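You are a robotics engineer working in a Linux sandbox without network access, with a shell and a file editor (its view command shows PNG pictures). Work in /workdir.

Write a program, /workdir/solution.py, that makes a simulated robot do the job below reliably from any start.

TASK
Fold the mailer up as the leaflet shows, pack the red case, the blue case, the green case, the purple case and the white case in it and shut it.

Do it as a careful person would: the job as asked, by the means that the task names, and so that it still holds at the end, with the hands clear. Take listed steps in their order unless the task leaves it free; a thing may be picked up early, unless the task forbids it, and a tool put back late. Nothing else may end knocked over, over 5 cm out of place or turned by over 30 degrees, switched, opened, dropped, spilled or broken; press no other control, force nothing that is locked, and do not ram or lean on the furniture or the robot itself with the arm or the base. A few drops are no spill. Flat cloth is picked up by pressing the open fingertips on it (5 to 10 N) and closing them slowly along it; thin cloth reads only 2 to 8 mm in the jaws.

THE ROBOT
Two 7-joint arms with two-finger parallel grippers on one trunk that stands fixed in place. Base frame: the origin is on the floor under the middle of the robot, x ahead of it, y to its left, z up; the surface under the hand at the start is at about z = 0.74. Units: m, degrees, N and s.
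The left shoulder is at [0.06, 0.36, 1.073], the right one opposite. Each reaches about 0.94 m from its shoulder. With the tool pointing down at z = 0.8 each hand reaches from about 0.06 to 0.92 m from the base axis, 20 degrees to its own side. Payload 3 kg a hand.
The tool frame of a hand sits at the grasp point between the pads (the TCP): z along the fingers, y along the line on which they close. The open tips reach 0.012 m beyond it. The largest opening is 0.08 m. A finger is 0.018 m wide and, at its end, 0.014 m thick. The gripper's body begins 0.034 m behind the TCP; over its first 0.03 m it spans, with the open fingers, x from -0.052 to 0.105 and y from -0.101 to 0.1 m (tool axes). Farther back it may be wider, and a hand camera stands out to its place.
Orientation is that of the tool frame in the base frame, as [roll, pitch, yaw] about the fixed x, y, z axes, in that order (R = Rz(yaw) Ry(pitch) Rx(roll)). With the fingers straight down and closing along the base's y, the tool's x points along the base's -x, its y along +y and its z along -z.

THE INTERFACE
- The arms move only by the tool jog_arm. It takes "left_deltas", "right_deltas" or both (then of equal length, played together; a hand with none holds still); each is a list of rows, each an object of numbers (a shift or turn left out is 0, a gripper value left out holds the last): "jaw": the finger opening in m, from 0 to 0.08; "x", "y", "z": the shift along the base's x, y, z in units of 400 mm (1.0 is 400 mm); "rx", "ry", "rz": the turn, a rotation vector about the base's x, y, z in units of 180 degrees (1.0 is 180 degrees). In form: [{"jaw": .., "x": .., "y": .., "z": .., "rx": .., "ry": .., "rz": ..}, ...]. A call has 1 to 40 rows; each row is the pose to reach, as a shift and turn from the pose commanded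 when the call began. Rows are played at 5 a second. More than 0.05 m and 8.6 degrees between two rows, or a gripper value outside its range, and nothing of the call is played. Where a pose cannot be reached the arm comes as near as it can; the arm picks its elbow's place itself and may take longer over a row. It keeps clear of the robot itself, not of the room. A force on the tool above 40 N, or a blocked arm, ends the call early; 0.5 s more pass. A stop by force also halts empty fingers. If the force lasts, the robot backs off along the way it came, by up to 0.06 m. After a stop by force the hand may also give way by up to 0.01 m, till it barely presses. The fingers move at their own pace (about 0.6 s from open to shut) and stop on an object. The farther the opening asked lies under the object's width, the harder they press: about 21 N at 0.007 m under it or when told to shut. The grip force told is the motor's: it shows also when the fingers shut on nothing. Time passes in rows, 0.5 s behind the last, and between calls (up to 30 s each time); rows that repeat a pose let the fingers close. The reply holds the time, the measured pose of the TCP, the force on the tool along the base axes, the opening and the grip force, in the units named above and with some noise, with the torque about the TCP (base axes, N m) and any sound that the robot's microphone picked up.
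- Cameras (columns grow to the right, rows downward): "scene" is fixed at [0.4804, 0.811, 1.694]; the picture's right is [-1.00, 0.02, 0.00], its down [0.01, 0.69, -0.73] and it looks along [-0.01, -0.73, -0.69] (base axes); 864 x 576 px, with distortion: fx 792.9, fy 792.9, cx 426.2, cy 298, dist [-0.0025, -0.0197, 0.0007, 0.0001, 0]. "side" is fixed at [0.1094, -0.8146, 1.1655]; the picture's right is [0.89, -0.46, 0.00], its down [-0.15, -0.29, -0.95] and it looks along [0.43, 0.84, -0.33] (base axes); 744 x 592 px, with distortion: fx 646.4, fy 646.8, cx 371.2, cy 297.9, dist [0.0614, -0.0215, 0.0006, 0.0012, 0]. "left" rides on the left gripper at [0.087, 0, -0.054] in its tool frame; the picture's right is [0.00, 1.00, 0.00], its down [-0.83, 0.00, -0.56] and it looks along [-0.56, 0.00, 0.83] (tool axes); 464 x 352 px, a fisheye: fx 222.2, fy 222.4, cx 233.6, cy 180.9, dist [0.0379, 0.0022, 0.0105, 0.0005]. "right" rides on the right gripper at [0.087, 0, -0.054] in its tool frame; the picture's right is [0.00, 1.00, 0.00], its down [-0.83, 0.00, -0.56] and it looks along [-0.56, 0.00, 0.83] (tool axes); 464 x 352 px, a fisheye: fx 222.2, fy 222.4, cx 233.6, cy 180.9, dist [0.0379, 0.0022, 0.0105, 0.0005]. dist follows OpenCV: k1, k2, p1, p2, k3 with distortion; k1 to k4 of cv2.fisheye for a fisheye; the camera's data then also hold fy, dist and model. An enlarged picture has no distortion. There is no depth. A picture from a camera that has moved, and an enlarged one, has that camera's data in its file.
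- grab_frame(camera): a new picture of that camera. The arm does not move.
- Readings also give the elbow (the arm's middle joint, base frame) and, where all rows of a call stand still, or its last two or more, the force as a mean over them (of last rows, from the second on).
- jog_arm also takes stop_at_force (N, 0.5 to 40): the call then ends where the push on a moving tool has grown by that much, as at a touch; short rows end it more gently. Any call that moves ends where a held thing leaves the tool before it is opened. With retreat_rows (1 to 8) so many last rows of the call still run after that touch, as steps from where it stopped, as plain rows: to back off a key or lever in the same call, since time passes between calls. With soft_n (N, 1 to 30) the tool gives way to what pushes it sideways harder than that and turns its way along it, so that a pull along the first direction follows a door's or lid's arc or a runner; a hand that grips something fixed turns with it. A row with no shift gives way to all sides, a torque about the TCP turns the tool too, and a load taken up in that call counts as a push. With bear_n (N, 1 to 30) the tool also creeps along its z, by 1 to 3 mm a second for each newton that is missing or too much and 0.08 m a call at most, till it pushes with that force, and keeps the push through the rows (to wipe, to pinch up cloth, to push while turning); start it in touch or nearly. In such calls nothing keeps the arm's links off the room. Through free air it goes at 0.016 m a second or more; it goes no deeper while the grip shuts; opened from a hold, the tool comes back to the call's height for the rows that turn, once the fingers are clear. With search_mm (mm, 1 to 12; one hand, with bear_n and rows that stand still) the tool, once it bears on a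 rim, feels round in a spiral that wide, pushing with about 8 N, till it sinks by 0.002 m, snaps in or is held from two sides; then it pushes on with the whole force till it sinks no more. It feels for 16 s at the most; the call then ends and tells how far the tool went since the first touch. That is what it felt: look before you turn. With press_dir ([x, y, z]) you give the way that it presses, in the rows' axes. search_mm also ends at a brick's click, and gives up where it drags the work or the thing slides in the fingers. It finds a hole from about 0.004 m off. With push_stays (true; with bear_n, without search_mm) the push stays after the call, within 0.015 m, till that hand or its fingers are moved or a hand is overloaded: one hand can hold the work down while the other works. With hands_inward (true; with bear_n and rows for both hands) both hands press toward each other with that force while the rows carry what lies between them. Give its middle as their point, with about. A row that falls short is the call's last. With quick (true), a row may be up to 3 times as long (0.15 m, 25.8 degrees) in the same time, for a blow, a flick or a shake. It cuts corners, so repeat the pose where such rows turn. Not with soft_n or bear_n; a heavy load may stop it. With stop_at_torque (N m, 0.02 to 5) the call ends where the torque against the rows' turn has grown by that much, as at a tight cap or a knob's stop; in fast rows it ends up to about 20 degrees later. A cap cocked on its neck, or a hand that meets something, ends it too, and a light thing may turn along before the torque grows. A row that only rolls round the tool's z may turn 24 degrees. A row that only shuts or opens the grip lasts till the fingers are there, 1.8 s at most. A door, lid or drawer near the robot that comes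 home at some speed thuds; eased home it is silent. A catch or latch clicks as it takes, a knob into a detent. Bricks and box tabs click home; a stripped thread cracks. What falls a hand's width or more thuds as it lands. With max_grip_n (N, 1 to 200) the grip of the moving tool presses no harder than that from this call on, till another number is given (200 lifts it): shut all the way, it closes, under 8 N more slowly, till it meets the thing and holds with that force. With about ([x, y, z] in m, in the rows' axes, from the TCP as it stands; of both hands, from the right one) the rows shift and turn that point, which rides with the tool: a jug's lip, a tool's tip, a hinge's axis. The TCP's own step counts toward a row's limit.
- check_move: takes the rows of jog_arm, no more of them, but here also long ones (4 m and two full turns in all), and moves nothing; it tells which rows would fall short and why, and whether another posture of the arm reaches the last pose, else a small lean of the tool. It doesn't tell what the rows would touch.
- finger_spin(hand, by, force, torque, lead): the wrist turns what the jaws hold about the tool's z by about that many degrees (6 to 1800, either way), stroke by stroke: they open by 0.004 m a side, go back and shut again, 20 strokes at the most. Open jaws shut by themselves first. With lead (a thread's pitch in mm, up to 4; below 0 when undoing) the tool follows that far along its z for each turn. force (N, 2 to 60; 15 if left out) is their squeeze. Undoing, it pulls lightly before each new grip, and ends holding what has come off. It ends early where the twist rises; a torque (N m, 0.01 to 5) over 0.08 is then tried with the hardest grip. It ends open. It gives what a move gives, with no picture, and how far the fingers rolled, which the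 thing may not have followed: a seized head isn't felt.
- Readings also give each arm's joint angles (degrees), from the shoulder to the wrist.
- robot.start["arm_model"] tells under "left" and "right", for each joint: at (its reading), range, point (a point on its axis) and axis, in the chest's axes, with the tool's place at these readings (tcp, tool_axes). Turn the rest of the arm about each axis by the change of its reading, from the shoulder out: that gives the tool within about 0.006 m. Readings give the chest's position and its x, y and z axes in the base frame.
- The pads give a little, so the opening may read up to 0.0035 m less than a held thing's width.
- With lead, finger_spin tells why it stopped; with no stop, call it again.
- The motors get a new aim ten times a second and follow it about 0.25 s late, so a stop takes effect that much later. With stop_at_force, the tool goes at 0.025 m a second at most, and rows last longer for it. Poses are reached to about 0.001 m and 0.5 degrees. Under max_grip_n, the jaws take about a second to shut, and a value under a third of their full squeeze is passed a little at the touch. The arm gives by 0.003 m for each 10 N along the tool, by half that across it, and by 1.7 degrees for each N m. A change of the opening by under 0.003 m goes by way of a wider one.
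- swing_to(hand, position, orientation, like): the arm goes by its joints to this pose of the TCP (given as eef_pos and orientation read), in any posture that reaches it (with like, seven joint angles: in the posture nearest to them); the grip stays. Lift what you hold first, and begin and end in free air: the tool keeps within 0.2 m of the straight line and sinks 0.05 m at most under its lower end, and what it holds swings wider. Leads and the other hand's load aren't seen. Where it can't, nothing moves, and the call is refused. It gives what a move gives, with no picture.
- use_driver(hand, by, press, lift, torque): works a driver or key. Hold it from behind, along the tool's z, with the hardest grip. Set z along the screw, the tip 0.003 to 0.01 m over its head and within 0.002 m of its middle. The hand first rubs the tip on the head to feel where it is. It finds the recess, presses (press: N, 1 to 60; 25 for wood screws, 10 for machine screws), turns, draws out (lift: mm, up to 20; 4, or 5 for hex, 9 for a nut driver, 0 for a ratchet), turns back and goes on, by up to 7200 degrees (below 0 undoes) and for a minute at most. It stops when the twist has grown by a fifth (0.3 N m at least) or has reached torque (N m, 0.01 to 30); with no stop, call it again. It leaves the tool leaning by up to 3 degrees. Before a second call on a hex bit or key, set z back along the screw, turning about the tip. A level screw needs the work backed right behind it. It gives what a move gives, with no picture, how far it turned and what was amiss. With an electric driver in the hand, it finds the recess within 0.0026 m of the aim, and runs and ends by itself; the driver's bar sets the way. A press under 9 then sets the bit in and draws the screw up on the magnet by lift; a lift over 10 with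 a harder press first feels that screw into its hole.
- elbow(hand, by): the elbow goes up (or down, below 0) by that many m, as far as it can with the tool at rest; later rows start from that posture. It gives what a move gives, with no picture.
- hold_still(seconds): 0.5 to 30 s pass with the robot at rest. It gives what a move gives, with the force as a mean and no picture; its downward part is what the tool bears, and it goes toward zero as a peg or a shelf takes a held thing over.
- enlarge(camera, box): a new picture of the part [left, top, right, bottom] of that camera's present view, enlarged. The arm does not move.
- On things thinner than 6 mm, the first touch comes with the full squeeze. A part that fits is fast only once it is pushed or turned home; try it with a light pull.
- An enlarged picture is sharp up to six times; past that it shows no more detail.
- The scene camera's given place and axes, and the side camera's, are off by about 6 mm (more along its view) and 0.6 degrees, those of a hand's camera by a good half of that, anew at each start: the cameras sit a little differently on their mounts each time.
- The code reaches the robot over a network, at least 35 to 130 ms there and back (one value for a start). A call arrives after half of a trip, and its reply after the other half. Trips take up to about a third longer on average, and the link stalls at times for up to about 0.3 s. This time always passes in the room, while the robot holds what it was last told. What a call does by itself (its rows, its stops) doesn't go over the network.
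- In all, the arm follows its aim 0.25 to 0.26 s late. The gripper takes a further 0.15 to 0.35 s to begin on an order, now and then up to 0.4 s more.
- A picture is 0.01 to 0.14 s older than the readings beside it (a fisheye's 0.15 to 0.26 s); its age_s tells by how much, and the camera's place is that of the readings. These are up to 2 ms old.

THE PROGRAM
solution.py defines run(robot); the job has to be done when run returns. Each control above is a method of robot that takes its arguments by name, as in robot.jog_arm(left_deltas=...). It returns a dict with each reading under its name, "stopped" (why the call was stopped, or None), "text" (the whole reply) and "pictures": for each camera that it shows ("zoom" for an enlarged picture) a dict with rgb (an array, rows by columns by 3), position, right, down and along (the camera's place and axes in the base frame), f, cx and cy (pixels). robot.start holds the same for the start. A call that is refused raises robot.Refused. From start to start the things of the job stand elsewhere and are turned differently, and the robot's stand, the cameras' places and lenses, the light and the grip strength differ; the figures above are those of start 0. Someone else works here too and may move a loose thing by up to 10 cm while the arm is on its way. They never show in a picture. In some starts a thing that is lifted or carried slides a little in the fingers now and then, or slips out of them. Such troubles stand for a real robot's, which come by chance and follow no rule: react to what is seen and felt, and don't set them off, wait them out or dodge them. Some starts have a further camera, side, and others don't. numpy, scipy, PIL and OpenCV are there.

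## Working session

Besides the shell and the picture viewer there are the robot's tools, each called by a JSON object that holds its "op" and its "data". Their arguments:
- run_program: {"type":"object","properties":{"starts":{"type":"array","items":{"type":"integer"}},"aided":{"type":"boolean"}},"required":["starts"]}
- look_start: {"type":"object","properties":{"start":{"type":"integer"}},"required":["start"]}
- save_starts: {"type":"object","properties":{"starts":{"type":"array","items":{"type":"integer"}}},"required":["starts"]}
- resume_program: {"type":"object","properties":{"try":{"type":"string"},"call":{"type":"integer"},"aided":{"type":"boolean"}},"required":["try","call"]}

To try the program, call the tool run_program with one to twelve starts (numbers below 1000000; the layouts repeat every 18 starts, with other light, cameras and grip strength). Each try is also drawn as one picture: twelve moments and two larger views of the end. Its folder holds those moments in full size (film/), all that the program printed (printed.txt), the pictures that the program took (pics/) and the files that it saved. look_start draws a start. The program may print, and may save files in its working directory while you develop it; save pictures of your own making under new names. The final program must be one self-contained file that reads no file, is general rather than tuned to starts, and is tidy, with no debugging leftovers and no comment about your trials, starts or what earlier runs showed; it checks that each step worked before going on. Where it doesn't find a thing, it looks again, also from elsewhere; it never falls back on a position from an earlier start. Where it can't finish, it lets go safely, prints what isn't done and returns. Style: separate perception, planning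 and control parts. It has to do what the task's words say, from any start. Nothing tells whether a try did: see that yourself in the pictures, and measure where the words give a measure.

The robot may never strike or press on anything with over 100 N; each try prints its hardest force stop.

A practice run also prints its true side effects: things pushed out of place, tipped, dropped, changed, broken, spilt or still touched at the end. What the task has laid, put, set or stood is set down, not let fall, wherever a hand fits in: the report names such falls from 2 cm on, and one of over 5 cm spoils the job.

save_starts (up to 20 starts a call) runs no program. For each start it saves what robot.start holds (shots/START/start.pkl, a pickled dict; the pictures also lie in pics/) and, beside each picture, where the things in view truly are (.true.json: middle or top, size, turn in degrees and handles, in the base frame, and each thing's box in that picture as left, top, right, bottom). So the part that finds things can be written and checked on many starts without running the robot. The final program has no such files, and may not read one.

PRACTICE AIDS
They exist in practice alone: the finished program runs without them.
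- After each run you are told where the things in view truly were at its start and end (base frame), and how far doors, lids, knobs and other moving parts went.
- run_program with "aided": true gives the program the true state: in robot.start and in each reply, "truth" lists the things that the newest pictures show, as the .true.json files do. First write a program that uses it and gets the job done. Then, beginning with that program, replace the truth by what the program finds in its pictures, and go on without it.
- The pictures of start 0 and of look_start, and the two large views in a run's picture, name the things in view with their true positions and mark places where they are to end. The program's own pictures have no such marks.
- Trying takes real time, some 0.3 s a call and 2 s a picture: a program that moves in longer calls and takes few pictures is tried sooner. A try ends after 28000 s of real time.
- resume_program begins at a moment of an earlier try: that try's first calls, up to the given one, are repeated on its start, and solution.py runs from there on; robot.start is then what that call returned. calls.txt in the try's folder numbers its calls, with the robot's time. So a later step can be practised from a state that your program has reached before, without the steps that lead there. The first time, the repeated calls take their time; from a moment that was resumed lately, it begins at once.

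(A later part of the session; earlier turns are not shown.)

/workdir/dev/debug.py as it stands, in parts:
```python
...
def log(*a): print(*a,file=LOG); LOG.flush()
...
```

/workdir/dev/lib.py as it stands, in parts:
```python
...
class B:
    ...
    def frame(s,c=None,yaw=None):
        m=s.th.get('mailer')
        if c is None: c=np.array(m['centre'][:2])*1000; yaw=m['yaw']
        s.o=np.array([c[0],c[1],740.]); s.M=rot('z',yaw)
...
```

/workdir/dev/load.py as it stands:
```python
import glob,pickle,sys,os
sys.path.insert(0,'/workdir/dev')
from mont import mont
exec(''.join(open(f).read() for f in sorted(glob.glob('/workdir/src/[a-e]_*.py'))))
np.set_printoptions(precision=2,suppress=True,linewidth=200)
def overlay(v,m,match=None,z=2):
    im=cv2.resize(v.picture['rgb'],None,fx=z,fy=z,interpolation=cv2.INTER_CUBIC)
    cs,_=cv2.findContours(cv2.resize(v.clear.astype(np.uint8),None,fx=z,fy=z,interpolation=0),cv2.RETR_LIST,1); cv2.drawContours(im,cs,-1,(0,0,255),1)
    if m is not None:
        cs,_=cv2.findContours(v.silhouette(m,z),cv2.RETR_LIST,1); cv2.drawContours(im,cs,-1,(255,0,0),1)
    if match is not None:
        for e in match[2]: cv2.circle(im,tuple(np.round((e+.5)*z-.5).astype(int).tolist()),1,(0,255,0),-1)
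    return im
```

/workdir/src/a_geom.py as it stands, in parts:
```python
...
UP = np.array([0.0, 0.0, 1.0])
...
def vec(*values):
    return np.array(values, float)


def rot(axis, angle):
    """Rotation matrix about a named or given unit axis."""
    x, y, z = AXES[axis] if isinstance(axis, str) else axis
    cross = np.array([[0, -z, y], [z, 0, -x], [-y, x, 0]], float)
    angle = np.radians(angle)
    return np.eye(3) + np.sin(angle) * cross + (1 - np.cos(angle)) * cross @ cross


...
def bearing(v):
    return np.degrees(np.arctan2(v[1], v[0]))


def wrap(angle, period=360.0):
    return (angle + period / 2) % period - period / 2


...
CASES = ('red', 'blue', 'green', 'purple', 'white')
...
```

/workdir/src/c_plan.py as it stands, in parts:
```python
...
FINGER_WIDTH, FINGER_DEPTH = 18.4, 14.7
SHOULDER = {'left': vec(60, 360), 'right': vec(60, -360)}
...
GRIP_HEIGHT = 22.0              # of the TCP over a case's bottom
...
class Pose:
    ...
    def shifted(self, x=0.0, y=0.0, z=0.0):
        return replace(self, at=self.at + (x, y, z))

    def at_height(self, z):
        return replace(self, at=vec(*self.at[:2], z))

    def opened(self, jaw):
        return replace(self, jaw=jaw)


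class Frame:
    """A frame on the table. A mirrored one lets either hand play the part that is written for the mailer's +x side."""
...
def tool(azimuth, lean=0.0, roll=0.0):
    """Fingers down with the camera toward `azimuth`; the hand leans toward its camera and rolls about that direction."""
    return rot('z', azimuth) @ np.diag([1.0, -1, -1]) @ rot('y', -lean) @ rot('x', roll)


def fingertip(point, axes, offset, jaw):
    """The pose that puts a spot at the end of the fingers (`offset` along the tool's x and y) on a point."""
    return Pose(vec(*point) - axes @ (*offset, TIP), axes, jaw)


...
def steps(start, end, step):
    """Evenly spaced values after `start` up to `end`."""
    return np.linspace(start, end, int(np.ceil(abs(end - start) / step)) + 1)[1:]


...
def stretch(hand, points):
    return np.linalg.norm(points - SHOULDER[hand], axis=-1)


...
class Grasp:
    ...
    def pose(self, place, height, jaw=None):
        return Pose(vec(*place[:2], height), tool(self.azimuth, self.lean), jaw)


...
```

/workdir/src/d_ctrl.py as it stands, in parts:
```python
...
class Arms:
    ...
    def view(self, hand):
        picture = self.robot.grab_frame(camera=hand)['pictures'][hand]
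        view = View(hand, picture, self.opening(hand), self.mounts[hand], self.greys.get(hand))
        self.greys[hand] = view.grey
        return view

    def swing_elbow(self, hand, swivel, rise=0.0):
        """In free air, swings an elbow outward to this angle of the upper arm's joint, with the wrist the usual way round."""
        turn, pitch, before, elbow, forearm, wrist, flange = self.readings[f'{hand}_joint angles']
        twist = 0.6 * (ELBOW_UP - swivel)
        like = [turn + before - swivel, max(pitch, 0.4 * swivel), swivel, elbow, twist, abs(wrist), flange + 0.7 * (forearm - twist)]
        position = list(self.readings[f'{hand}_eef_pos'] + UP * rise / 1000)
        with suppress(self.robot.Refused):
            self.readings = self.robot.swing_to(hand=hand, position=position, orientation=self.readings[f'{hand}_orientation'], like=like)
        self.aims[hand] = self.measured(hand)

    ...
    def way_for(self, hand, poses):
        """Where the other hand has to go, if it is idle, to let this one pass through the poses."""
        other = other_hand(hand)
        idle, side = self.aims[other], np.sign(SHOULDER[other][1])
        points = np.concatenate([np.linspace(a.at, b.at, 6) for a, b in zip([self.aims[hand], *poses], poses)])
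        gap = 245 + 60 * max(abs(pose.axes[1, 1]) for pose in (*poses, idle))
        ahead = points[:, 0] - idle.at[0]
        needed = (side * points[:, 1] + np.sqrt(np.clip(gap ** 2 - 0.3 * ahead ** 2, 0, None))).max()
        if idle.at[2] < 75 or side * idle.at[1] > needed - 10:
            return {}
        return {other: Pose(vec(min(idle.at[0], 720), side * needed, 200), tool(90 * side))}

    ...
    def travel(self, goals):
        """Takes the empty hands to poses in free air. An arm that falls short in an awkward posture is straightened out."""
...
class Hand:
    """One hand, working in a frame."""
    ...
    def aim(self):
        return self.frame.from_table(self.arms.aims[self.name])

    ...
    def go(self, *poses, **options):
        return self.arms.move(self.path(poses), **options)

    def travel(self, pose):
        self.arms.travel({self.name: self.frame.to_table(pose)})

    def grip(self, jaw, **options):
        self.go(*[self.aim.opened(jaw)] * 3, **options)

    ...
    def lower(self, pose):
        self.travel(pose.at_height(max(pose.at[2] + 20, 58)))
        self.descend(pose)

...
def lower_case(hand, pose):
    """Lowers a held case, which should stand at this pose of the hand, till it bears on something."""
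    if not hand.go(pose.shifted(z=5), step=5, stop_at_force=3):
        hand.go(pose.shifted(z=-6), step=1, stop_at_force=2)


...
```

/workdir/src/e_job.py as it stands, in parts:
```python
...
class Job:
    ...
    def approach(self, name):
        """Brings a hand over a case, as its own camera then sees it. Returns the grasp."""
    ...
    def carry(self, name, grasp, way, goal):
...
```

```bash
cd /workdir && ./mk final && cp solution.py dev/final_v1.py && cat dev/dr.py dev/vw.py && cat lg
```

```text
from vw import *
import re
def drops():
    for run in sorted(glob.glob('/workdir/runs/084*')):
        V=pickle.load(open(run+'/views.pkl','rb'))
        for n,name in re.findall(r'DROP (\d+) (\w+)',open(run+'/log.txt').read()):
            E=[e for e in V if e['n']<=int(n)][-4:]
            yield run[-2:],name,E,E[-1]['T'][name+' case']
if __name__=='__main__':
    ims=[]
    for run,name,E,t in drops():
        c=np.array(t['centre'])*1000-740*UP
        W=sorted((mk(e) for e in E),key=lambda w:np.linalg.norm(w.place-c))
        for w in W[:2]:
            ims.append(np.clip(cv2.getRectSubPix(w.colour,(100,100),tuple(map(float,w.project(c[None,None])[0,0])))[...,::-1],0,255).astype(np.uint8))
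    cv2.imwrite('/workdir/v/m.png',cv2.resize(np.vstack([np.hstack(ims[i:i+10]) for i in range(0,60,10)]),None,fx=1.4,fy=1.4))
from load import *
def views(run):
    d=glob.glob('/workdir/runs/'+run+'*')[0]; return pickle.load(open(d+'/views.pkl','rb'))
def mk(e): return View(e['hand'],e['pic'],e['opening'],e['mount'],e['grey'])
TN={'front wall':'front wall','wall top':'wall top','inner wall':'inner wall','back wall':'back wall','lid':'lid','flap':'lid flap'}
for _s,_w in ((1,'right'),(-1,'left')):
    TN.update({f'side{_s:+}':_w+' side',f'front ear{_s:+}':_w+' front ear',f'back ear{_s:+}':_w+' back ear',f'wing{_s:+}':_w+' lid wing'})
def true(e):
    T=e['T']; m=T['mailer']; return Mailer(vec(*np.array(m['centre'][:2])*1000,m['yaw']),{k:T['mailer '+v]['now'] for k,v in TN.items() if 'mailer '+v in T})
if __name__=='__main__':
    V=views(sys.argv[1]); ns=[int(x) for x in sys.argv[2:]]
    if not ns: print([(e['n'],e['hand'][0]) for e in V])
    else: mont([e['pic']['rgb'] for e in V if e['n'] in ns],2 if len(ns)<5 else 3,'../v/m.png',1.5 if len(ns)<3 else 1.2 if len(ns)<5 else 1)
#!/bin/bash
# lg run [stage-regex] : log of stages; lg run : summary
for d in /workdir/runs/$1*; do echo "== $(basename $d)"
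if [ -z "$2" ]; then grep -E '^#### (FAILED|END|CRASH)|PRINT|  mailer|TRUE|passed its|blocked|leant|out of reach|OOR|heard: .*thud|^ *File|Error' $d/log.txt | cut -c1-200
else awk -v p="^#### ($2) " '/^####/{on=($0~p)} on' $d/log.txt | grep -vE "${3:-travel|_cross|lift:}" | sed -E "s/stopped in row ([0-9]+) .*held thing left.*/LEFT\1/" | cut -c1-170; fi; done
```

{"op": "run_program", "data": {"starts": [100,101,102,103,104,105]}}

```text
start 100: the program ran to its end; ended at 874 s after 366 calls; force stops 1, the hardest at 40 N; side effects: none; picture: runs/085_start100/film.png
truly, at the start (base frame, m): mailer middle [0.6, -0.054, 0.741], turned -79.0 degrees; red case middle [0.487, 0.157, 0.753], turned 23.0 degrees; mailer inside top [0.601, -0.054, 0.743], turned -79.0 degrees; blue case middle [0.717, 0.18, 0.753], turned 103.0 degrees; green case middle [0.788, 0.208, 0.753], turned -72.0 degrees; purple case middle [0.496, -0.229, 0.753], turned -119.0 degrees; white case middle [0.822, -0.175, 0.753], turned -138.0 degrees; mailer right front ear middle [0.548, -0.181, 0.741], turned to 0.0 degrees (shut 90.0, open 0.0); mailer right side middle [0.622, -0.167, 0.741], turned to 0.0 degrees (shut 90.0, open 0.0); wooden cloth tray middle [0.614, -0.37, 0.76], turned -90.0 degrees; mailer inner wall middle [0.483, -0.077, 0.741], turned to -0.0 degrees (shut 90.0, open 0.0); mailer wall top middle [0.504, -0.073, 0.741], turned to -0.0 degrees (shut 90.0, open 0.0); mailer front wall middle [0.526, -0.069, 0.741], turned to -0.0 degrees (shut 90.0, open 0.0); mailer right back ear middle [0.695, -0.152, 0.741], turned to 0.0 degrees (shut 90.0, open 0.0); claw ring pattern middle [0.611, 0.437, 0.766], turned -99.0 degrees; casting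 flask middle [0.784, 0.43, 0.816], turned 90.0 degrees
truly, at the end (base frame, m): mailer middle [0.498, -0.016, 0.741], turned -94.0 degrees; red case middle [0.483, 0.033, 0.756], turned -3.0 degrees; mailer inside top [0.499, -0.016, 0.743], turned -94.0 degrees; blue case middle [0.528, 0.029, 0.756], turned 87.0 degrees; green case middle [0.522, -0.063, 0.756], turned -4.0 degrees; purple case middle [0.478, -0.058, 0.756], turned -95.0 degrees; white case middle [0.503, -0.014, 0.756], turned -94.0 degrees; wooden cloth tray middle [0.614, -0.37, 0.76], turned -90.0 degrees; claw ring pattern middle [0.611, 0.437, 0.766], turned -99.0 degrees; mailer right lid wing middle [0.497, -0.107, 0.763], turned to 94.7 degrees (shut 90.0, open 0.0); mailer right side middle [0.491, -0.112, 0.76], turned to 91.1 degrees (shut 90.0, open 0.0); claw ring pattern middle [0.611, 0.479, 0.766], turned -87.0 degrees; mailer right back ear middle [0.546, -0.094, 0.759], turned to 89.3 degrees (shut 90.0, open 0.0); mailer left side middle [0.504, 0.08, 0.76], turned to 90.5 degrees (shut 90.0, open 0.0); mailer left lid wing middle [0.509, 0.074, 0.763], turned to 94.8 degrees (shut 90.0, open 0.0); mailer right front ear middle [0.44, -0.086, 0.759], turned to 89.5 degrees (shut 90.0, open 0.0)
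truly, parts that move: mailer right front ear turns from 90 (shut) to 0 (open) degrees: 0 at the start, -66.6 to 150.7 on the way, 89.5 at the end; mailer right side turns from 90 (shut) to 0 (open) degrees: 0 at the start, 0 to 156.6 on the way, 91.1 at the end; mailer inner wall turns from 90 (shut) to 0 (open) degrees: -0 at the start, -0 to 109 on the way, 98.3 at the end; mailer wall top turns from 90 (shut) to 0 (open) degrees: -0 at the start, -0 to 98.9 on the way, 80.5 at the end; mailer front wall turns from 90 (shut) to 0 (open) degrees: -0 at the start, -0 to 91.5 on the way, 89.3 at the end; mailer right back ear turns from 90 (shut) to 0 (open) degrees: 0 at the start, -66.5 to 153.2 on the way, 89.3 at the end; mailer left side turns from 90 (shut) to 0 (open) degrees: 0 at the start, 0 to 157.1 on the way, 90.5 at the end; mailer left back ear turns from 90 (shut) to 0 (open) degrees: 0 at the start, -68.3 to 161.6 on the way, 89.2 at the end
Looking again: stopped in row 4 (right hand): the force on the tool passed its limit at 40 N (the readings are from after the stop); the commanded pose is now the measured one
The mailer is folded, packed and shut.

start 101: the program ran to its end; ended at 793 s after 338 calls; force stops 0; side effects: none; picture: runs/085_start101/film.png
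truly, at the start (base frame, m): mailer middle [0.522, 0.076, 0.741], turned -81.0 degrees; red case middle [0.466, 0.261, 0.753], turned 110.0 degrees; mailer inside top [0.524, 0.076, 0.743], turned -81.0 degrees; blue case middle [0.572, 0.262, 0.753], turned -72.0 degrees; green case middle [0.798, 0.266, 0.753], turned 68.0 degrees; purple case middle [0.413, -0.193, 0.753], turned -111.0 degrees; white case middle [0.659, -0.174, 0.753], turned 122.0 degrees; mailer left front ear middle [0.428, 0.177, 0.741], turned to 0.0 degrees (shut 90.0, open 0.0); mailer left side middle [0.503, 0.19, 0.741], turned to 0.0 degrees (shut 90.0, open 0.0); mailer right back ear middle [0.614, -0.025, 0.741], turned to 0.0 degrees (shut 90.0, open 0.0); mailer right side middle [0.541, -0.038, 0.741], turned to 0.0 degrees (shut 90.0, open 0.0); mailer left back ear middle [0.577, 0.201, 0.741], turned to 0.0 degrees (shut 90.0, open 0.0); claw ring pattern middle [0.561, 0.487, 0.766], turned -99.0 degrees; wooden cloth tray middle [0.564, -0.32, 0.76], turned -90.0 degrees; mailer right lid wing middle [0.685, -0.004, 0.741], turned to 0.0 degrees (shut 90.0, open 0.0); mailer right front ear middle [0.466, -0.05, 0.741], turned to 0.0 degrees (shut 90.0, open 0.0)
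truly, at the end (base frame, m): mailer middle [0.453, 0.049, 0.741], turned -91.0 degrees; red case middle [0.482, 0.096, 0.756], turned 179.0 degrees; mailer inside top [0.454, 0.049, 0.743], turned -91.0 degrees; blue case middle [0.437, 0.096, 0.756], turned -2.0 degrees; green case middle [0.48, 0.002, 0.756], turned 178.0 degrees; purple case middle [0.433, 0.006, 0.756], turned 178.0 degrees; white case middle [0.458, 0.052, 0.756], turned -91.0 degrees; wooden cloth tray middle [0.564, -0.32, 0.76], turned -90.0 degrees; mailer left lid wing middle [0.46, 0.14, 0.764], turned to 94.3 degrees (shut 90.0, open 0.0); mailer left side middle [0.455, 0.146, 0.76], turned to 90.4 degrees (shut 90.0, open 0.0); mailer left back ear middle [0.508, 0.123, 0.76], turned to 89.2 degrees (shut 90.0, open 0.0); claw ring pattern middle [0.561, 0.487, 0.766], turned -99.0 degrees; mailer left front ear middle [0.401, 0.124, 0.76], turned to 89.5 degrees (shut 90.0, open 0.0); claw ring pattern middle [0.561, 0.529, 0.766], turned -87.0 degrees; mailer lid middle [0.46, 0.049, 0.777], turned to 95.5 degrees (shut 90.0, open 0.0); casting flask middle [0.734, 0.48, 0.816], turned 90.0 degrees
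truly, parts that move: mailer left front ear turns from 90 (shut) to 0 (open) degrees: 0 at the start, -69.7 to 148.2 on the way, 89.5 at the end; mailer left side turns from 90 (shut) to 0 (open) degrees: 0 at the start, 0 to 157.6 on the way, 90.4 at the end; mailer right back ear turns from 90 (shut) to 0 (open) degrees: 0 at the start, -67 to 152.1 on the way, 89.3 at the end; mailer right side turns from 90 (shut) to 0 (open) degrees: 0 at the start, 0 to 156.7 on the way, 91.3 at the end; mailer left back ear turns from 90 (shut) to 0 (open) degrees: 0 at the start, -69.7 to 159.5 on the way, 89.2 at the end; mailer right lid wing turns from 90 (shut) to 0 (open) degrees: 0 at the start, 0 to 157.4 on the way, 92.8 at the end; mailer right front ear turns from 90 (shut) to 0 (open) degrees: 0 at the start, -67 to 149.9 on the way, 89.5 at the end; mailer back wall turns from 90 (shut) to 0 (open) degrees: -0 at the start, -4 to 90.8 on the way, 86.1 at the end
The mailer is folded, packed and shut.

start 102: the program ran to its end; ended at 858 s after 357 calls; force stops 0; side effects: none; picture: runs/085_start102/film.png
truly, at the start (base frame, m): mailer middle [0.58, 0.129, 0.741], turned -82.0 degrees; red case middle [0.713, 0.365, 0.753], turned -81.0 degrees; mailer inside top [0.582, 0.129, 0.743], turned -82.0 degrees; blue case middle [0.8, 0.303, 0.753], turned 93.0 degrees; green case middle [0.501, 0.311, 0.753], turned -180.0 degrees; purple case middle [0.652, -0.107, 0.753], turned -115.0 degrees; white case middle [0.755, -0.065, 0.753], turned 52.0 degrees; mailer right front ear middle [0.521, 0.004, 0.741], turned to 0.0 degrees (shut 90.0, open 0.0); mailer right side middle [0.597, 0.015, 0.741], turned to 0.0 degrees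 (shut 90.0, open 0.0); mailer right back ear middle [0.67, 0.026, 0.741], turned to 0.0 degrees (shut 90.0, open 0.0); wooden cloth tray middle [0.614, -0.27, 0.76], turned -90.0 degrees; mailer left front ear middle [0.489, 0.232, 0.741], turned to 0.0 degrees (shut 90.0, open 0.0); mailer front wall middle [0.506, 0.118, 0.741], turned to -0.0 degrees (shut 90.0, open 0.0); mailer wall top middle [0.484, 0.115, 0.741], turned to -0.0 degrees (shut 90.0, open 0.0); mailer inner wall middle [0.463, 0.112, 0.741], turned to 0.0 degrees (shut 90.0, open 0.0); mailer left side middle [0.564, 0.243, 0.741], turned to 0.0 degrees (shut 90.0, open 0.0)
truly, at the end (base frame, m): mailer middle [0.495, 0.104, 0.741], turned -88.0 degrees; red case middle [0.521, 0.151, 0.756], turned -88.0 degrees; mailer inside top [0.497, 0.104, 0.743], turned -88.0 degrees; blue case middle [0.477, 0.15, 0.756], turned 92.0 degrees; green case middle [0.526, 0.059, 0.756], turned -88.0 degrees; purple case middle [0.48, 0.058, 0.756], turned -88.0 degrees; white case middle [0.5, 0.105, 0.756], turned -178.0 degrees; mailer left lid wing middle [0.498, 0.195, 0.764], turned to 94.3 degrees (shut 90.0, open 0.0); mailer left side middle [0.492, 0.201, 0.76], turned to 90.8 degrees (shut 90.0, open 0.0); mailer left back ear middle [0.547, 0.181, 0.76], turned to 89.2 degrees (shut 90.0, open 0.0); mailer left front ear middle [0.44, 0.176, 0.76], turned to 89.5 degrees (shut 90.0, open 0.0); wooden cloth tray middle [0.614, -0.27, 0.76], turned -90.0 degrees; mailer lid middle [0.503, 0.105, 0.777], turned to 95.1 degrees (shut 90.0, open 0.0); mailer wall top middle [0.442, 0.103, 0.779], turned to 81.2 degrees (shut 90.0, open 0.0); mailer lid flap middle [0.45, 0.103, 0.762], turned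 to 84.0 degrees (shut 90.0, open 0.0); mailer back wall middle [0.553, 0.106, 0.76], turned to 86.1 degrees (shut 90.0, open 0.0)
truly, parts that move: mailer right front ear turns from 90 (shut) to 0 (open) degrees: 0 at the start, -63.6 to 148.8 on the way, 89.5 at the end; mailer right side turns from 90 (shut) to 0 (open) degrees: 0 at the start, 0 to 155.7 on the way, 90.3 at the end; mailer right back ear turns from 90 (shut) to 0 (open) degrees: 0 at the start, -63.6 to 154.5 on the way, 89.2 at the end; mailer left front ear turns from 90 (shut) to 0 (open) degrees: 0 at the start, -68.2 to 149.4 on the way, 89.5 at the end; mailer front wall turns from 90 (shut) to 0 (open) degrees: -0 at the start, -0 to 91.5 on the way, 89.2 at the end; mailer wall top turns from 90 (shut) to 0 (open) degrees: -0 at the start, -0.6 to 98.8 on the way, 81.2 at the end; mailer inner wall turns from 90 (shut) to 0 (open) degrees: 0 at the start, -0.3 to 101.9 on the way, 97.6 at the end; mailer left side turns from 90 (shut) to 0 (open) degrees: 0 at the start, 0 to 157.1 on the way, 90.8 at the end
The mailer is folded, packed and shut.

start 103: the program ran to its end; ended at 864 s after 373 calls; force stops 0; side effects: none; picture: runs/085_start103/film.png
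truly, at the start (base frame, m): mailer middle [0.659, -0.095, 0.741], turned -107.0 degrees; red case middle [0.594, 0.107, 0.753], turned -44.0 degrees; mailer inside top [0.661, -0.096, 0.743], turned -107.0 degrees; blue case middle [0.77, 0.106, 0.753], turned -120.0 degrees; green case middle [0.7, 0.117, 0.753], turned -161.0 degrees; purple case middle [0.859, -0.291, 0.753], turned -78.0 degrees; white case middle [0.731, -0.323, 0.753], turned -137.0 degrees; claw ring pattern middle [0.711, 0.337, 0.766], turned -99.0 degrees; mailer right front ear middle [0.552, -0.182, 0.741], turned to 0.0 degrees (shut 90.0, open 0.0); mailer right side middle [0.625, -0.205, 0.741], turned to 0.0 degrees (shut 90.0, open 0.0); mailer left front ear middle [0.62, 0.037, 0.741], turned to 0.0 degrees (shut 90.0, open 0.0); claw ring pattern middle [0.711, 0.379, 0.766], turned -87.0 degrees; mailer right back ear middle [0.696, -0.227, 0.741], turned to 0.0 degrees (shut 90.0, open 0.0); mailer left side middle [0.693, 0.015, 0.741], turned to 0.0 degrees (shut 90.0, open 0.0); claw ring pattern middle [0.711, 0.421, 0.766], turned -95.0 degrees; mailer front wall middle [0.587, -0.073, 0.741], turned to -0.0 degrees (shut 90.0, open 0.0)
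truly, at the end (base frame, m): mailer middle [0.596, -0.101, 0.741], turned -85.0 degrees; red case middle [0.617, -0.052, 0.756], turned -83.0 degrees; mailer inside top [0.598, -0.101, 0.743], turned -85.0 degrees; blue case middle [0.571, -0.058, 0.756], turned 6.0 degrees; green case middle [0.627, -0.145, 0.756], turned -85.0 degrees; purple case middle [0.581, -0.15, 0.756], turned -84.0 degrees; white case middle [0.601, -0.104, 0.756], turned 6.0 degrees; mailer right front ear middle [0.55, -0.179, 0.759], turned to 89.5 degrees (shut 90.0, open 0.0); mailer right lid wing middle [0.61, -0.191, 0.764], turned to 93.5 degrees (shut 90.0, open 0.0); mailer right side middle [0.605, -0.196, 0.76], turned to 91.9 degrees (shut 90.0, open 0.0); mailer wall top middle [0.543, -0.106, 0.779], turned to 80.5 degrees (shut 90.0, open 0.0); mailer front wall middle [0.539, -0.106, 0.76], turned to 89.3 degrees (shut 90.0, open 0.0); mailer inner wall middle [0.547, -0.106, 0.762], turned to 98.2 degrees (shut 90.0, open 0.0); mailer lid flap middle [0.551, -0.105, 0.762], turned to 84.1 degrees (shut 90.0, open 0.0); claw ring pattern middle [0.711, 0.337, 0.766], turned -99.0 degrees; mailer lid middle [0.604, -0.1, 0.778], turned to 94.9 degrees (shut 90.0, open 0.0)
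truly, parts that move: mailer right front ear turns from 90 (shut) to 0 (open) degrees: 0 at the start, -68.7 to 153.6 on the way, 89.5 at the end; mailer right side turns from 90 (shut) to 0 (open) degrees: 0 at the start, 0 to 157.3 on the way, 91.9 at the end; mailer left front ear turns from 90 (shut) to 0 (open) degrees: 0 at the start, -53.1 to 148.6 on the way, 89.5 at the end; mailer right back ear turns from 90 (shut) to 0 (open) degrees: 0 at the start, -68.7 to 166.2 on the way, 89.3 at the end; mailer left side turns from 90 (shut) to 0 (open) degrees: 0 at the start, 0 to 152.5 on the way, 90.7 at the end; mailer front wall turns from 90 (shut) to 0 (open) degrees: -0 at the start, -0 to 91.7 on the way, 89.3 at the end; mailer wall top turns from 90 (shut) to 0 (open) degrees: -0 at the start, -0.5 to 99 on the way, 80.5 at the end; mailer inner wall turns from 90 (shut) to 0 (open) degrees: -0 at the start, -0.6 to 108 on the way, 98.2 at the end
The mailer is folded, packed and shut.

start 104: the program ran to its end; ended at 841 s after 360 calls; force stops 0; side effects: none; picture: runs/085_start104/film.png
truly, at the start (base frame, m): mailer middle [0.522, -0.089, 0.741], turned -92.0 degrees; red case middle [0.618, 0.11, 0.753], turned -34.0 degrees; mailer inside top [0.523, -0.089, 0.743], turned -92.0 degrees; blue case middle [0.728, 0.083, 0.753], turned -55.0 degrees; green case middle [0.456, 0.107, 0.753], turned -135.0 degrees; purple case middle [0.665, -0.279, 0.753], turned 9.0 degrees; white case middle [0.505, -0.34, 0.753], turned 123.0 degrees; claw ring pattern middle [0.561, 0.337, 0.766], turned -99.0 degrees; mailer left back ear middle [0.6, 0.023, 0.741], turned to 0.0 degrees (shut 90.0, open 0.0); mailer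 left side middle [0.526, 0.026, 0.741], turned to 0.0 degrees (shut 90.0, open 0.0); casting flask middle [0.734, 0.33, 0.816], turned 90.0 degrees; mailer left front ear middle [0.45, 0.028, 0.741], turned to 0.0 degrees (shut 90.0, open 0.0); claw ring pattern middle [0.561, 0.379, 0.766], turned -87.0 degrees; mailer left lid wing middle [0.673, 0.011, 0.741], turned to 0.0 degrees (shut 90.0, open 0.0); mailer right front ear middle [0.442, -0.201, 0.741], turned to 0.0 degrees (shut 90.0, open 0.0); claw ring pattern middle [0.561, 0.421, 0.766], turned -95.0 degrees
truly, at the end (base frame, m): mailer middle [0.444, -0.101, 0.741], turned -89.0 degrees; red case middle [0.471, -0.055, 0.756], turned 2.0 degrees; mailer inside top [0.446, -0.101, 0.743], turned -89.0 degrees; blue case middle [0.425, -0.056, 0.756], turned -89.0 degrees; green case middle [0.473, -0.149, 0.756], turned -179.0 degrees; purple case middle [0.428, -0.148, 0.756], turned -89.0 degrees; white case middle [0.448, -0.103, 0.756], turned -89.0 degrees; claw ring pattern middle [0.561, 0.337, 0.766], turned -99.0 degrees; claw ring pattern middle [0.561, 0.379, 0.766], turned -87.0 degrees; claw ring pattern middle [0.561, 0.421, 0.766], turned -95.0 degrees; mailer right lid wing middle [0.451, -0.192, 0.763], turned to 94.5 degrees (shut 90.0, open 0.0); mailer right side middle [0.445, -0.198, 0.76], turned to 90.8 degrees (shut 90.0, open 0.0); mailer right back ear middle [0.499, -0.176, 0.759], turned to 89.2 degrees (shut 90.0, open 0.0); drilled block middle [0.584, 0.4, 0.747], turned -90.0 degrees; claw ring pattern middle [0.561, 0.463, 0.766], turned -83.0 degrees; casting flask middle [0.734, 0.33, 0.816], turned 90.0 degrees
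truly, parts that move: mailer left back ear turns from 90 (shut) to 0 (open) degrees: 0 at the start, -66.7 to 157.9 on the way, 89.2 at the end; mailer left side turns from 90 (shut) to 0 (open) degrees: 0 at the start, 0 to 156.7 on the way, 90.5 at the end; mailer left front ear turns from 90 (shut) to 0 (open) degrees: 0 at the start, -66.8 to 147.9 on the way, 89.5 at the end; mailer left lid wing turns from 90 (shut) to 0 (open) degrees: 0 at the start, 0 to 157.8 on the way, 92.8 at the end; mailer right front ear turns from 90 (shut) to 0 (open) degrees: 0 at the start, -65.7 to 149.9 on the way, 89.5 at the end; mailer right back ear turns from 90 (shut) to 0 (open) degrees: 0 at the start, -65.7 to 153 on the way, 89.2 at the end; mailer back wall turns from 90 (shut) to 0 (open) degrees: -0 at the start, -5.2 to 91 on the way, 86.3 at the end; mailer right side turns from 90 (shut) to 0 (open) degrees: 0 at the start, 0 to 156.3 on the way, 90.8 at the end
Looking again: the finger slipped over the edge of the card
Looking again: something was in the way of the fingers
The mailer is folded, packed and shut.

start 105: the program ran to its end; ended at 1008 s after 422 calls; force stops 0; side effects: none; picture: runs/085_start105/film.png
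truly, at the start (base frame, m): mailer middle [0.48, 0.108, 0.741], turned -108.0 degrees; red case middle [0.689, 0.217, 0.753], turned -117.0 degrees; mailer inside top [0.481, 0.108, 0.743], turned -108.0 degrees; blue case middle [0.541, 0.282, 0.753], turned -23.0 degrees; green case middle [0.722, 0.283, 0.753], turned 107.0 degrees; purple case middle [0.738, -0.173, 0.753], turned -35.0 degrees; white case middle [0.658, -0.157, 0.753], turned 106.0 degrees; wooden cloth tray middle [0.564, -0.32, 0.76], turned -90.0 degrees; mailer right lid wing middle [0.589, -0.037, 0.741], turned to 0.0 degrees (shut 90.0, open 0.0); mailer left side middle [0.515, 0.218, 0.741], turned to 0.0 degrees (shut 90.0, open 0.0); mailer right back ear middle [0.516, -0.024, 0.741], turned to 0.0 degrees (shut 90.0, open 0.0); mailer left back ear middle [0.585, 0.195, 0.741], turned to 0.0 degrees (shut 90.0, open 0.0); mailer left front ear middle [0.442, 0.241, 0.741], turned to 0.0 degrees (shut 90.0, open 0.0); mailer right side middle [0.445, -0.002, 0.741], turned to 0.0 degrees (shut 90.0, open 0.0); claw ring pattern middle [0.561, 0.487, 0.766], turned -99.0 degrees; mailer left lid wing middle [0.652, 0.164, 0.741], turned to 0.0 degrees (shut 90.0, open 0.0)
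truly, at the end (base frame, m): mailer middle [0.445, 0.049, 0.741], turned -94.0 degrees; red case middle [0.477, 0.094, 0.756], turned 177.0 degrees; mailer inside top [0.447, 0.049, 0.743], turned -94.0 degrees; blue case middle [0.431, 0.098, 0.756], turned 87.0 degrees; green case middle [0.469, 0.001, 0.756], turned 176.0 degrees; purple case middle [0.422, 0.005, 0.756], turned -95.0 degrees; white case middle [0.451, 0.049, 0.756], turned 86.0 degrees; wooden cloth tray middle [0.564, -0.32, 0.76], turned -90.0 degrees; mailer left lid wing middle [0.457, 0.139, 0.763], turned to 95.4 degrees (shut 90.0, open 0.0); mailer left side middle [0.452, 0.145, 0.76], turned to 91.8 degrees (shut 90.0, open 0.0); claw ring pattern middle [0.561, 0.487, 0.766], turned -99.0 degrees; mailer left back ear middle [0.504, 0.12, 0.759], turned to 89.3 degrees (shut 90.0, open 0.0); mailer left front ear middle [0.397, 0.126, 0.759], turned to 89.5 degrees (shut 90.0, open 0.0); claw ring pattern middle [0.561, 0.529, 0.766], turned -87.0 degrees; mailer lid middle [0.453, 0.049, 0.776], turned to 96.4 degrees (shut 90.0, open 0.0); casting flask middle [0.734, 0.48, 0.816], turned 90.0 degrees
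truly, parts that move: mailer right lid wing turns from 90 (shut) to 0 (open) degrees: 0 at the start, -0.1 to 155.5 on the way, 92.2 at the end; mailer left side turns from 90 (shut) to 0 (open) degrees: 0 at the start, 0 to 157.3 on the way, 91.8 at the end; mailer right back ear turns from 90 (shut) to 0 (open) degrees: 0 at the start, -69.7 to 152.7 on the way, 89.2 at the end; mailer left back ear turns from 90 (shut) to 0 (open) degrees: 0 at the start, -68.8 to 167.7 on the way, 89.3 at the end; mailer left front ear turns from 90 (shut) to 0 (open) degrees: 0 at the start, -68.9 to 152.3 on the way, 89.5 at the end; mailer right side turns from 90 (shut) to 0 (open) degrees: 0 at the start, 0 to 157.6 on the way, 90.8 at the end; mailer left lid wing turns from 90 (shut) to 0 (open) degrees: 0 at the start, 0 to 160.8 on the way, 95.4 at the end; mailer back wall turns from 90 (shut) to 0 (open) degrees: -0 at the start, -6.3 to 91.1 on the way, 86.3 at the end
Looking again: the finger slipped over the edge of the card
Looking again: the finger slipped over the edge of the card
The mailer is folded, packed and shut.
```

```bash
cd /workdir; ls runs/085_start100 | head; grep -n -i -E "stopp|limit" runs/085_start100/calls.txt | head; head -c 1500 runs/085_start100/calls.txt
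```

```text
calls.txt
film
film.png
pics
printed.txt
solution.py
1 2.1 s jog_arm
2 2.2 s grab_frame
3 2.4 s grab_frame
4 5.6 s jog_arm
5 5.8 s grab_frame
6 5.9 s grab_frame
7 9.6 s jog_arm
8 9.7 s grab_frame
9 9.9 s grab_frame
10 18.9 s jog_arm
11 19.1 s grab_frame
12 22.5 s jog_arm
13 24.4 s jog_arm
14 25.8 s jog_arm
15 27.2 s jog_arm
16 29.6 s jog_arm
17 31.7 s jog_arm
18 33.3 s jog_arm
19 35.0 s jog_arm
20 38.6 s jog_arm
21 40.4 s swing_to
22 42.2 s jog_arm
23 44.4 s jog_arm
24 46.4 s jog_arm
25 48.9 s jog_arm
26 50.9 s jog_arm
27 53.5 s jog_arm
28 55.6 s jog_arm
29 58.1 s jog_arm
30 59.7 s jog_arm
31 61.0 s jog_arm
32 66.8 s jog_arm
33 68.1 s jog_arm
34 69.7 s jog_arm
35 74.2 s jog_arm
36 77.2 s jog_arm
37 89.8 s hold_still
38 92.5 s jog_arm
39 94.7 s jog_arm
40 97.3 s jog_arm
41 97.5 s grab_frame
42 97.6 s grab_frame
43 99.6 s swing_to
44 105.7 s jog_arm
45 108.3 s swing_to
46 110.1 s jog_arm
47 112.4 s jog_arm
48 114.5 s jog_arm
49 116.9 s jog_arm
50 119.2 s jog_arm
51 121.6 s jog_arm
52 124.0 s jog_arm
53 126.4 s jog_arm
54 128.3 s jog_arm
55 134.2 s jog_arm
56 135.4 s jog_arm
57 137.0 s jog_arm
58 141.5 s jog_arm
59 144.6 s jog_arm
60 157.2 s hold_still
61 160.0 s jog_arm
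62 162.2 s jog_arm
63 165.8 s jog_arm
64 165.9 s grab_frame
65 166.0 s grab_frame
66 167.9 s swing_to
67 173.2 s jog_arm
68 176.8 s jog_arm
69 178.6 s jog_arm
70 181.3 s jog_arm
71 184.2 s jog_arm
72 185.8 s jog_arm
73 190.1 s jog_arm
74 190.2 s grab_frame
75 190.3 s grab_frame
76 193.1 s jog_arm
77 195.2 s swing_to
78 197.0 s jog_arm
79 199.2 s jog_arm
80 201.4 s
```

View /workdir/runs/085_start100/film.png

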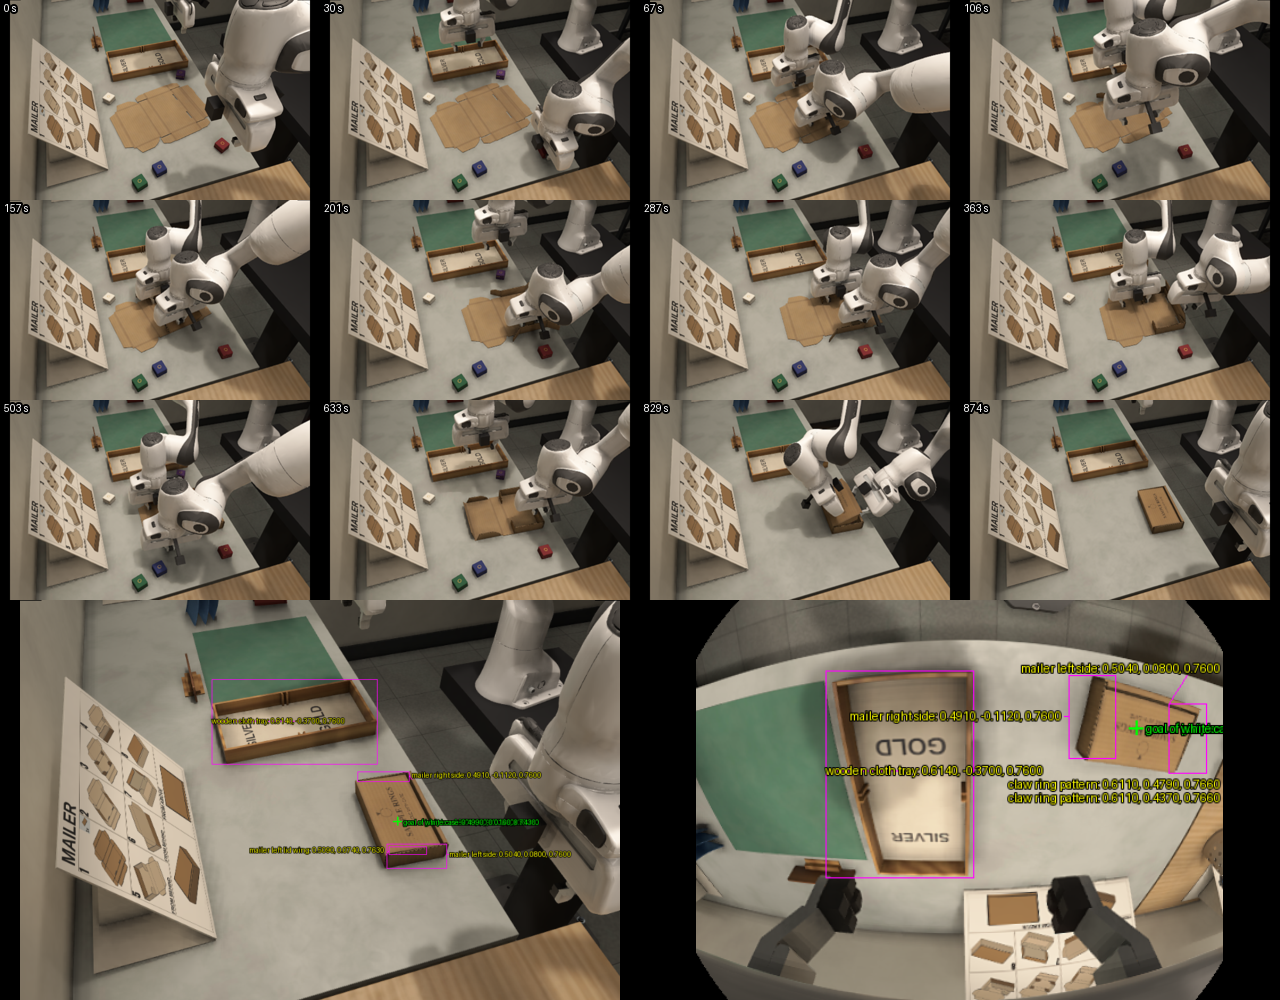

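```bash
cd /workdir && cat > dev/x_roll.py <<'EOF'

def _exp(self):
    variants=[(20,0.0),(20,0.15),(17,0.15),(22,0.3),(20,0.3)]
    for name,(h,drift) in zip(CASES,variants):
        t=SPY.T[name+' case']; c=np.array(t['centre'])*1000-740*UP
        hand_name=min(SHOULDER,key=lambda hd:stretch(hd,c[:2]))
        if stretch(hand_name,c[:2])>770: log('far',name); continue
        # push direction: toward the mailer's far side, nearest to -x for far ones
        want=0 if c[0]<620 else 180
        d=t['yaw']+90*round(wrap(want-t['yaw'])/90)
        for k in range(3):
            t=SPY.T[name+' case']; c=np.array(t['centre'])*1000-740*UP
            L,H=(26,37) if c[2]>17 else (37,26)
            flip=1 if want==0 else -1
            hand=Hand(self.arms,hand_name,Frame((*c[:2],d)))
            def P(x,z): return fingertip((x,0,z),tool(180 if flip>0 else 0),(-flip*FINGER_WIDTH/2,0),0)
            try:
                hand.lower(P(-L/2-8,h))
                r=np.hypot(L,h); a0=bearing((L,h)); top=bearing((H,L))+15
                hand.go(P(-L/2+3,h),*[P(L/2+3-r*np.cos(np.radians(a0+a))+drift*r*np.radians(a),r*np.sin(np.radians(a0+a))) for a in steps(0,top,4)],step=3)
                hand.go(hand.aim.at_height(80).opened(80)); self.arms.view(hand_name)
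            except Hitch as e: log('X',e)
            t=SPY.T[name+' case']; c2=np.array(t['centre'])*1000-740*UP
            log('  ROLL',name,h,drift,'from',(L,H),'tilt',t['tilt'],'moved',hand.frame.turn.T@(c2-c),'yaw',t['yaw'],d)
Job.stages=lambda self:[('survey',self.survey),('exp',lambda:_exp(self))]
EOF
./mk dev 1 dev/x_roll.py
```

```text
(no output)
```

{"op": "run_program", "data": {"starts": [4], "aided": true}}

```text
start 4: the program ran to its end; ended at 223 s after 84 calls; force stops 0; side effects: none; picture: runs/086_start4/film.png
truly, at the start (base frame, m): mailer middle [0.547, 0.011, 0.741], turned -76.0 degrees; red case middle [0.559, 0.287, 0.753], turned -109.0 degrees; mailer inside top [0.549, 0.012, 0.743], turned -76.0 degrees; blue case middle [0.748, 0.236, 0.753], turned 63.0 degrees; green case middle [0.633, 0.238, 0.753], turned -141.0 degrees; purple case middle [0.435, -0.18, 0.753], turned -25.0 degrees; white case middle [0.752, -0.123, 0.753], turned 8.0 degrees; mailer right back ear middle [0.647, -0.083, 0.741], turned to 0.0 degrees (shut 90.0, open 0.0); mailer right side middle [0.575, -0.101, 0.741], turned to 0.0 degrees (shut 90.0, open 0.0); mailer right lid wing middle [0.716, -0.056, 0.741], turned to 0.0 degrees (shut 90.0, open 0.0); wooden cloth tray middle [0.564, -0.32, 0.76], turned -90.0 degrees; mailer right front ear middle [0.501, -0.118, 0.741], turned to 0.0 degrees (shut 90.0, open 0.0); mailer back wall middle [0.621, 0.029, 0.741], turned to -0.0 degrees (shut 90.0, open 0.0); mailer lid middle [0.689, 0.045, 0.741], turned to -0.0 degrees (shut 90.0, open 0.0); casting flask middle [0.734, 0.48, 0.816], turned 90.0 degrees; mailer lid flap middle [0.752, 0.061, 0.741], turned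 to 0.0 degrees (shut 90.0, open 0.0)
truly, at the end (base frame, m): mailer middle [0.547, 0.011, 0.741], turned -76.0 degrees; red case middle [0.578, 0.281, 0.753], turned -109.0 degrees; mailer inside top [0.549, 0.012, 0.743], turned -76.0 degrees; blue case middle [0.726, 0.247, 0.753], turned 63.0 degrees; green case middle [0.608, 0.218, 0.753], turned -141.0 degrees; purple case middle [0.456, -0.189, 0.753], turned -25.0 degrees; white case middle [0.725, -0.127, 0.753], turned 8.0 degrees; mailer left back ear middle [0.593, 0.14, 0.741], turned to 0.0 degrees (shut 90.0, open 0.0); mailer right back ear middle [0.647, -0.083, 0.741], turned to 0.0 degrees (shut 90.0, open 0.0); mailer right lid wing middle [0.716, -0.056, 0.741], turned to 0.0 degrees (shut 90.0, open 0.0); mailer left lid wing middle [0.666, 0.148, 0.741], turned to 0.0 degrees (shut 90.0, open 0.0); mailer left side middle [0.52, 0.123, 0.741], turned to 0.0 degrees (shut 90.0, open 0.0); mailer right side middle [0.575, -0.101, 0.741], turned to 0.0 degrees (shut 90.0, open 0.0); mailer lid middle [0.689, 0.045, 0.741], turned to -0.0 degrees (shut 90.0, open 0.0); mailer back wall middle [0.621, 0.029, 0.741], turned to -0.0 degrees (shut 90.0, open 0.0); mailer left front ear middle [0.447, 0.105, 0.741], turned to 0.0 degrees (shut 90.0, open 0.0)
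truly, parts that move: mailer right back ear turns from 90 (shut) to 0 (open) degrees: 0 at the start, 0 to 0 on the way, 0 at the end; mailer right side turns from 90 (shut) to 0 (open) degrees: 0 at the start, 0 to 0 on the way, 0 at the end; mailer right lid wing turns from 90 (shut) to 0 (open) degrees: 0 at the start, 0 to 0 on the way, 0 at the end; mailer right front ear turns from 90 (shut) to 0 (open) degrees: 0 at the start, 0 to 0 on the way, 0 at the end; mailer back wall turns from 90 (shut) to 0 (open) degrees: -0 at the start, -0 to -0 on the way, -0 at the end; mailer lid turns from 90 (shut) to 0 (open) degrees: -0 at the start, -0 to -0 on the way, -0 at the end; mailer lid flap turns from 90 (shut) to 0 (open) degrees: 0 at the start, 0 to 0 on the way, 0 at the end; mailer left back ear turns from 90 (shut) to 0 (open) degrees: 0 at the start, 0 to 0 on the way, 0 at the end
```

```bash
cd /workdir && grep -E "ROLL|^X|far|CRASH|Error" runs/086*/log.txt; ./lg 086 1 | head -30
```

```text
  ROLL red 20 0.0 from (37, 26) tilt 0 moved [7.3 0.4 0. ] yaw -109.0 -19.0
  ROLL red 20 0.0 from (37, 26) tilt 0 moved [6.3 0.1 0. ] yaw -109.0 -19.0
  ROLL red 20 0.0 from (37, 26) tilt 0 moved [6.3 0.1 0. ] yaw -109.0 -19.0
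  ROLL blue 20 0.15 from (37, 26) tilt 0 moved [8.9 0.1 0. ] yaw 63.0 153.0
  ROLL blue 20 0.15 from (37, 26) tilt 0 moved [ 8.1 -0.4  0. ] yaw 63.0 153.0
  ROLL blue 20 0.15 from (37, 26) tilt 0 moved [7.6 0.5 0. ] yaw 63.0 153.0
  ROLL green 17 0.15 from (37, 26) tilt 0 moved [10.  -0.4  0. ] yaw -141.0 -141.0
  ROLL green 17 0.15 from (37, 26) tilt 0 moved [12.   0.6  0. ] yaw -141.0 -141.0
  ROLL green 17 0.15 from (37, 26) tilt 0 moved [10.  -0.4  0. ] yaw -141.0 -141.0
  ROLL purple 22 0.3 from (37, 26) tilt 0 moved [7.6 0.2 0. ] yaw -25.0 -25.0
  ROLL purple 22 0.3 from (37, 26) tilt 0 moved [7.6 0.2 0. ] yaw -25.0 -25.0
  ROLL purple 22 0.3 from (37, 26) tilt 0 moved [7.6 0.2 0. ] yaw -25.0 -25.0
  ROLL white 20 0.3 from (37, 26) tilt 0 moved [9.2 0.7 0. ] yaw 8.0 188.0
  ROLL white 20 0.3 from (37, 26) tilt 0 moved [ 9.1 -0.3  0. ] yaw 8.0 188.0
  ROLL white 20 0.3 from (37, 26) tilt 0 moved [ 9.1 -0.3  0. ] yaw 8.0 188.0
== 086_start4
#### 1 exp (call 9, 9 s)
11 20s descend<lower |l -36,0.6,32.4 F1,-1,-0 j0.0/27 | 
12 25s _exp |l 19,0.3,54.3 F0,0,0 j0.0/27 | 
13 26s _exp |l 20,0.6,81.0 F0,-0,-1 j80.4/0 | 
  ROLL red 20 0.0 from (37, 26) tilt 0 moved [7.3 0.4 0. ] yaw -109.0 -19.0
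16 31s descend<lower |l -35,-0.2,31.6 F-0,-1,0 j0.2/29 | 
17 36s _exp |l 19,0.4,54.5 F0,0,-0 j0.2/29 | 
18 37s _exp |l 18,-1.0,80.9 F1,1,-0 j79.9/0 | 
  ROLL red 20 0.0 from (37, 26) tilt 0 moved [6.3 0.1 0. ] yaw -109.0 -19.0
21 41s descend<lower |l -36,0.2,31.7 F-0,1,0 j0.0/29 | 
22 46s _exp |l 17,-0.6,54.3 F-1,-1,0 j0.0/28 | 
23 48s _exp |l 18,0.3,80.0 F-0,-1,0 j79.9/0 | 
  ROLL red 20 0.0 from (37, 26) tilt 0 moved [6.3 0.1 0. ] yaw -109.0 -19.0
26 53s descend<lower |l -36,-1.5,32.5 F-0,0,1 j0.0/29 | 
27 61s _exp |l 26,0.7,54.1 F1,0,0 j0.0/29 | 
28 63s _exp |l 27,0.9,79.8 F-0,-0,0 j80.0/0 | 
  ROLL blue 20 0.15 from (37, 26) tilt 0 moved [8.9 0.1 0. ] yaw 63.0 153.0
31 67s descend<lower |l -36,-0.1,33.2 F-0,-0,0 j0.2/27 | 
32 76s _exp |l 26,1.6,54.1 F-0,-0,1 j0.2/27 | 
33 77s _exp |l 26,1.1,81.1 F0,-0,1 j80.0/0 | 
  ROLL blue 20 0.15 from (37, 26) tilt 0 moved [ 8.1 -0.4  0. ] yaw 63.0 153.0
36 81s descend<lower |l -36,0.1,32.2 F-0,1,-0 j0.0/29 | 
37 90s _exp |l 27,0.5,53.9 F0,0,0 j0.0/29 | 
38 91s _exp |l 26,0.6,80.5 F1,1,0 j80.0/0 | 
  ROLL blue 20 0.15 from (37, 26) tilt 0 moved [7.6 0.5 0. ] yaw 63.0 153.0
41 97s descend<lower |l -36,0.4,29.2 F0,-1,-0 j0.0/28 | 
42 105s _exp |l 23,-0.2,52.9 F-1,0,0 j0.0/29 | 
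43 106s _exp |l 23,0.1,80.2 F1,-0,0 j80.3/0 | 
  ROLL green 17 0.15 from (37, 26) tilt 0 moved [10.  -0.4  0. ] yaw -141.0 -141.0
```

```bash
cd /workdir && cat > dev/x_roll.py <<'EOF'

def _exp(self):
    def cen(name):
        t=SPY.T[name+' case']; return np.array(t['centre'])*1000-740*UP,t
    for name,hand_name,spot,az,l1,l2 in [('red','left',vec(450,270),180,20,-45),('purple','right',vec(440,-170),180,20,-45),('green','left',vec(560,290),90,20,-45),('blue','left',vec(660,290),0,20,-45)]:
        hand=Hand(self.arms,hand_name)
        try:
            grasp=self.approach(name); 
            if grasp.hand!=hand_name: log('other hand')
            self.carry(name,grasp,[],Grasp(grasp.hand,az,0).pose(spot,GRIP_HEIGHT))
        except Hitch as e: log('X',e); continue
        for k in range(4):
            self.arms.view(hand_name); c,t=cen(name)
            try:
                start=Grasp(hand_name,az,l1).pose(c,c[2]+9,52); start=replace(start,at=c-start.axes[:,2]*9)
                hand.travel(start.at_height(80))
                hand.go(start.shifted(z=22),start,step=5,stop_at_force=5); hand.grip(0,max_grip_n=200)
                goal=Grasp(hand_name,az,l2).pose(spot,0); goal=replace(goal,at=vec(*spot,22)-goal.axes[:,2]*9)
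                hand.go(start.shifted(z=15),goal.shifted(z=15),goal.shifted(z=15),step=15,carrying=True)
                lower_case(hand,goal); hand.grip(50)
                hand.go(replace(hand.aim,at=hand.aim.at-hand.aim.axes[:,2]*40),step=15)
                hand.travel(Grasp(hand_name,az,0).pose(spot,80,52)); self.arms.view(hand_name)
            except Hitch as e: log('X',e); hand.grip(50)
            c2,t=cen(name)
            log('  ROLL',name,az,'tilt',t['tilt'],'at',rot('z',-az)@(c2-vec(*spot,0)),'yaw',t['yaw'],np.round(self.arms.readings[hand_name+'_joint angles']))
        if name!='purple':
            grasp=self.approach(name); self.carry(name,grasp,[],Grasp(grasp.hand,180,0).pose(vec(380,330+50*(name=='green')+100*(name=='blue')),GRIP_HEIGHT)) if 0 else None
Job.stages=lambda self:[('survey',self.survey),('exp',lambda:_exp(self))]
EOF
sed -i "s/('green','left',vec(560,290),90,20,-45),('blue','left',vec(660,290),0,20,-45)/('green','left',vec(600,280),90,20,-45)/; /if name!='purple'/,+1d" dev/x_roll.py; ./mk dev 1 dev/x_roll.py
```

```text
(no output)
```

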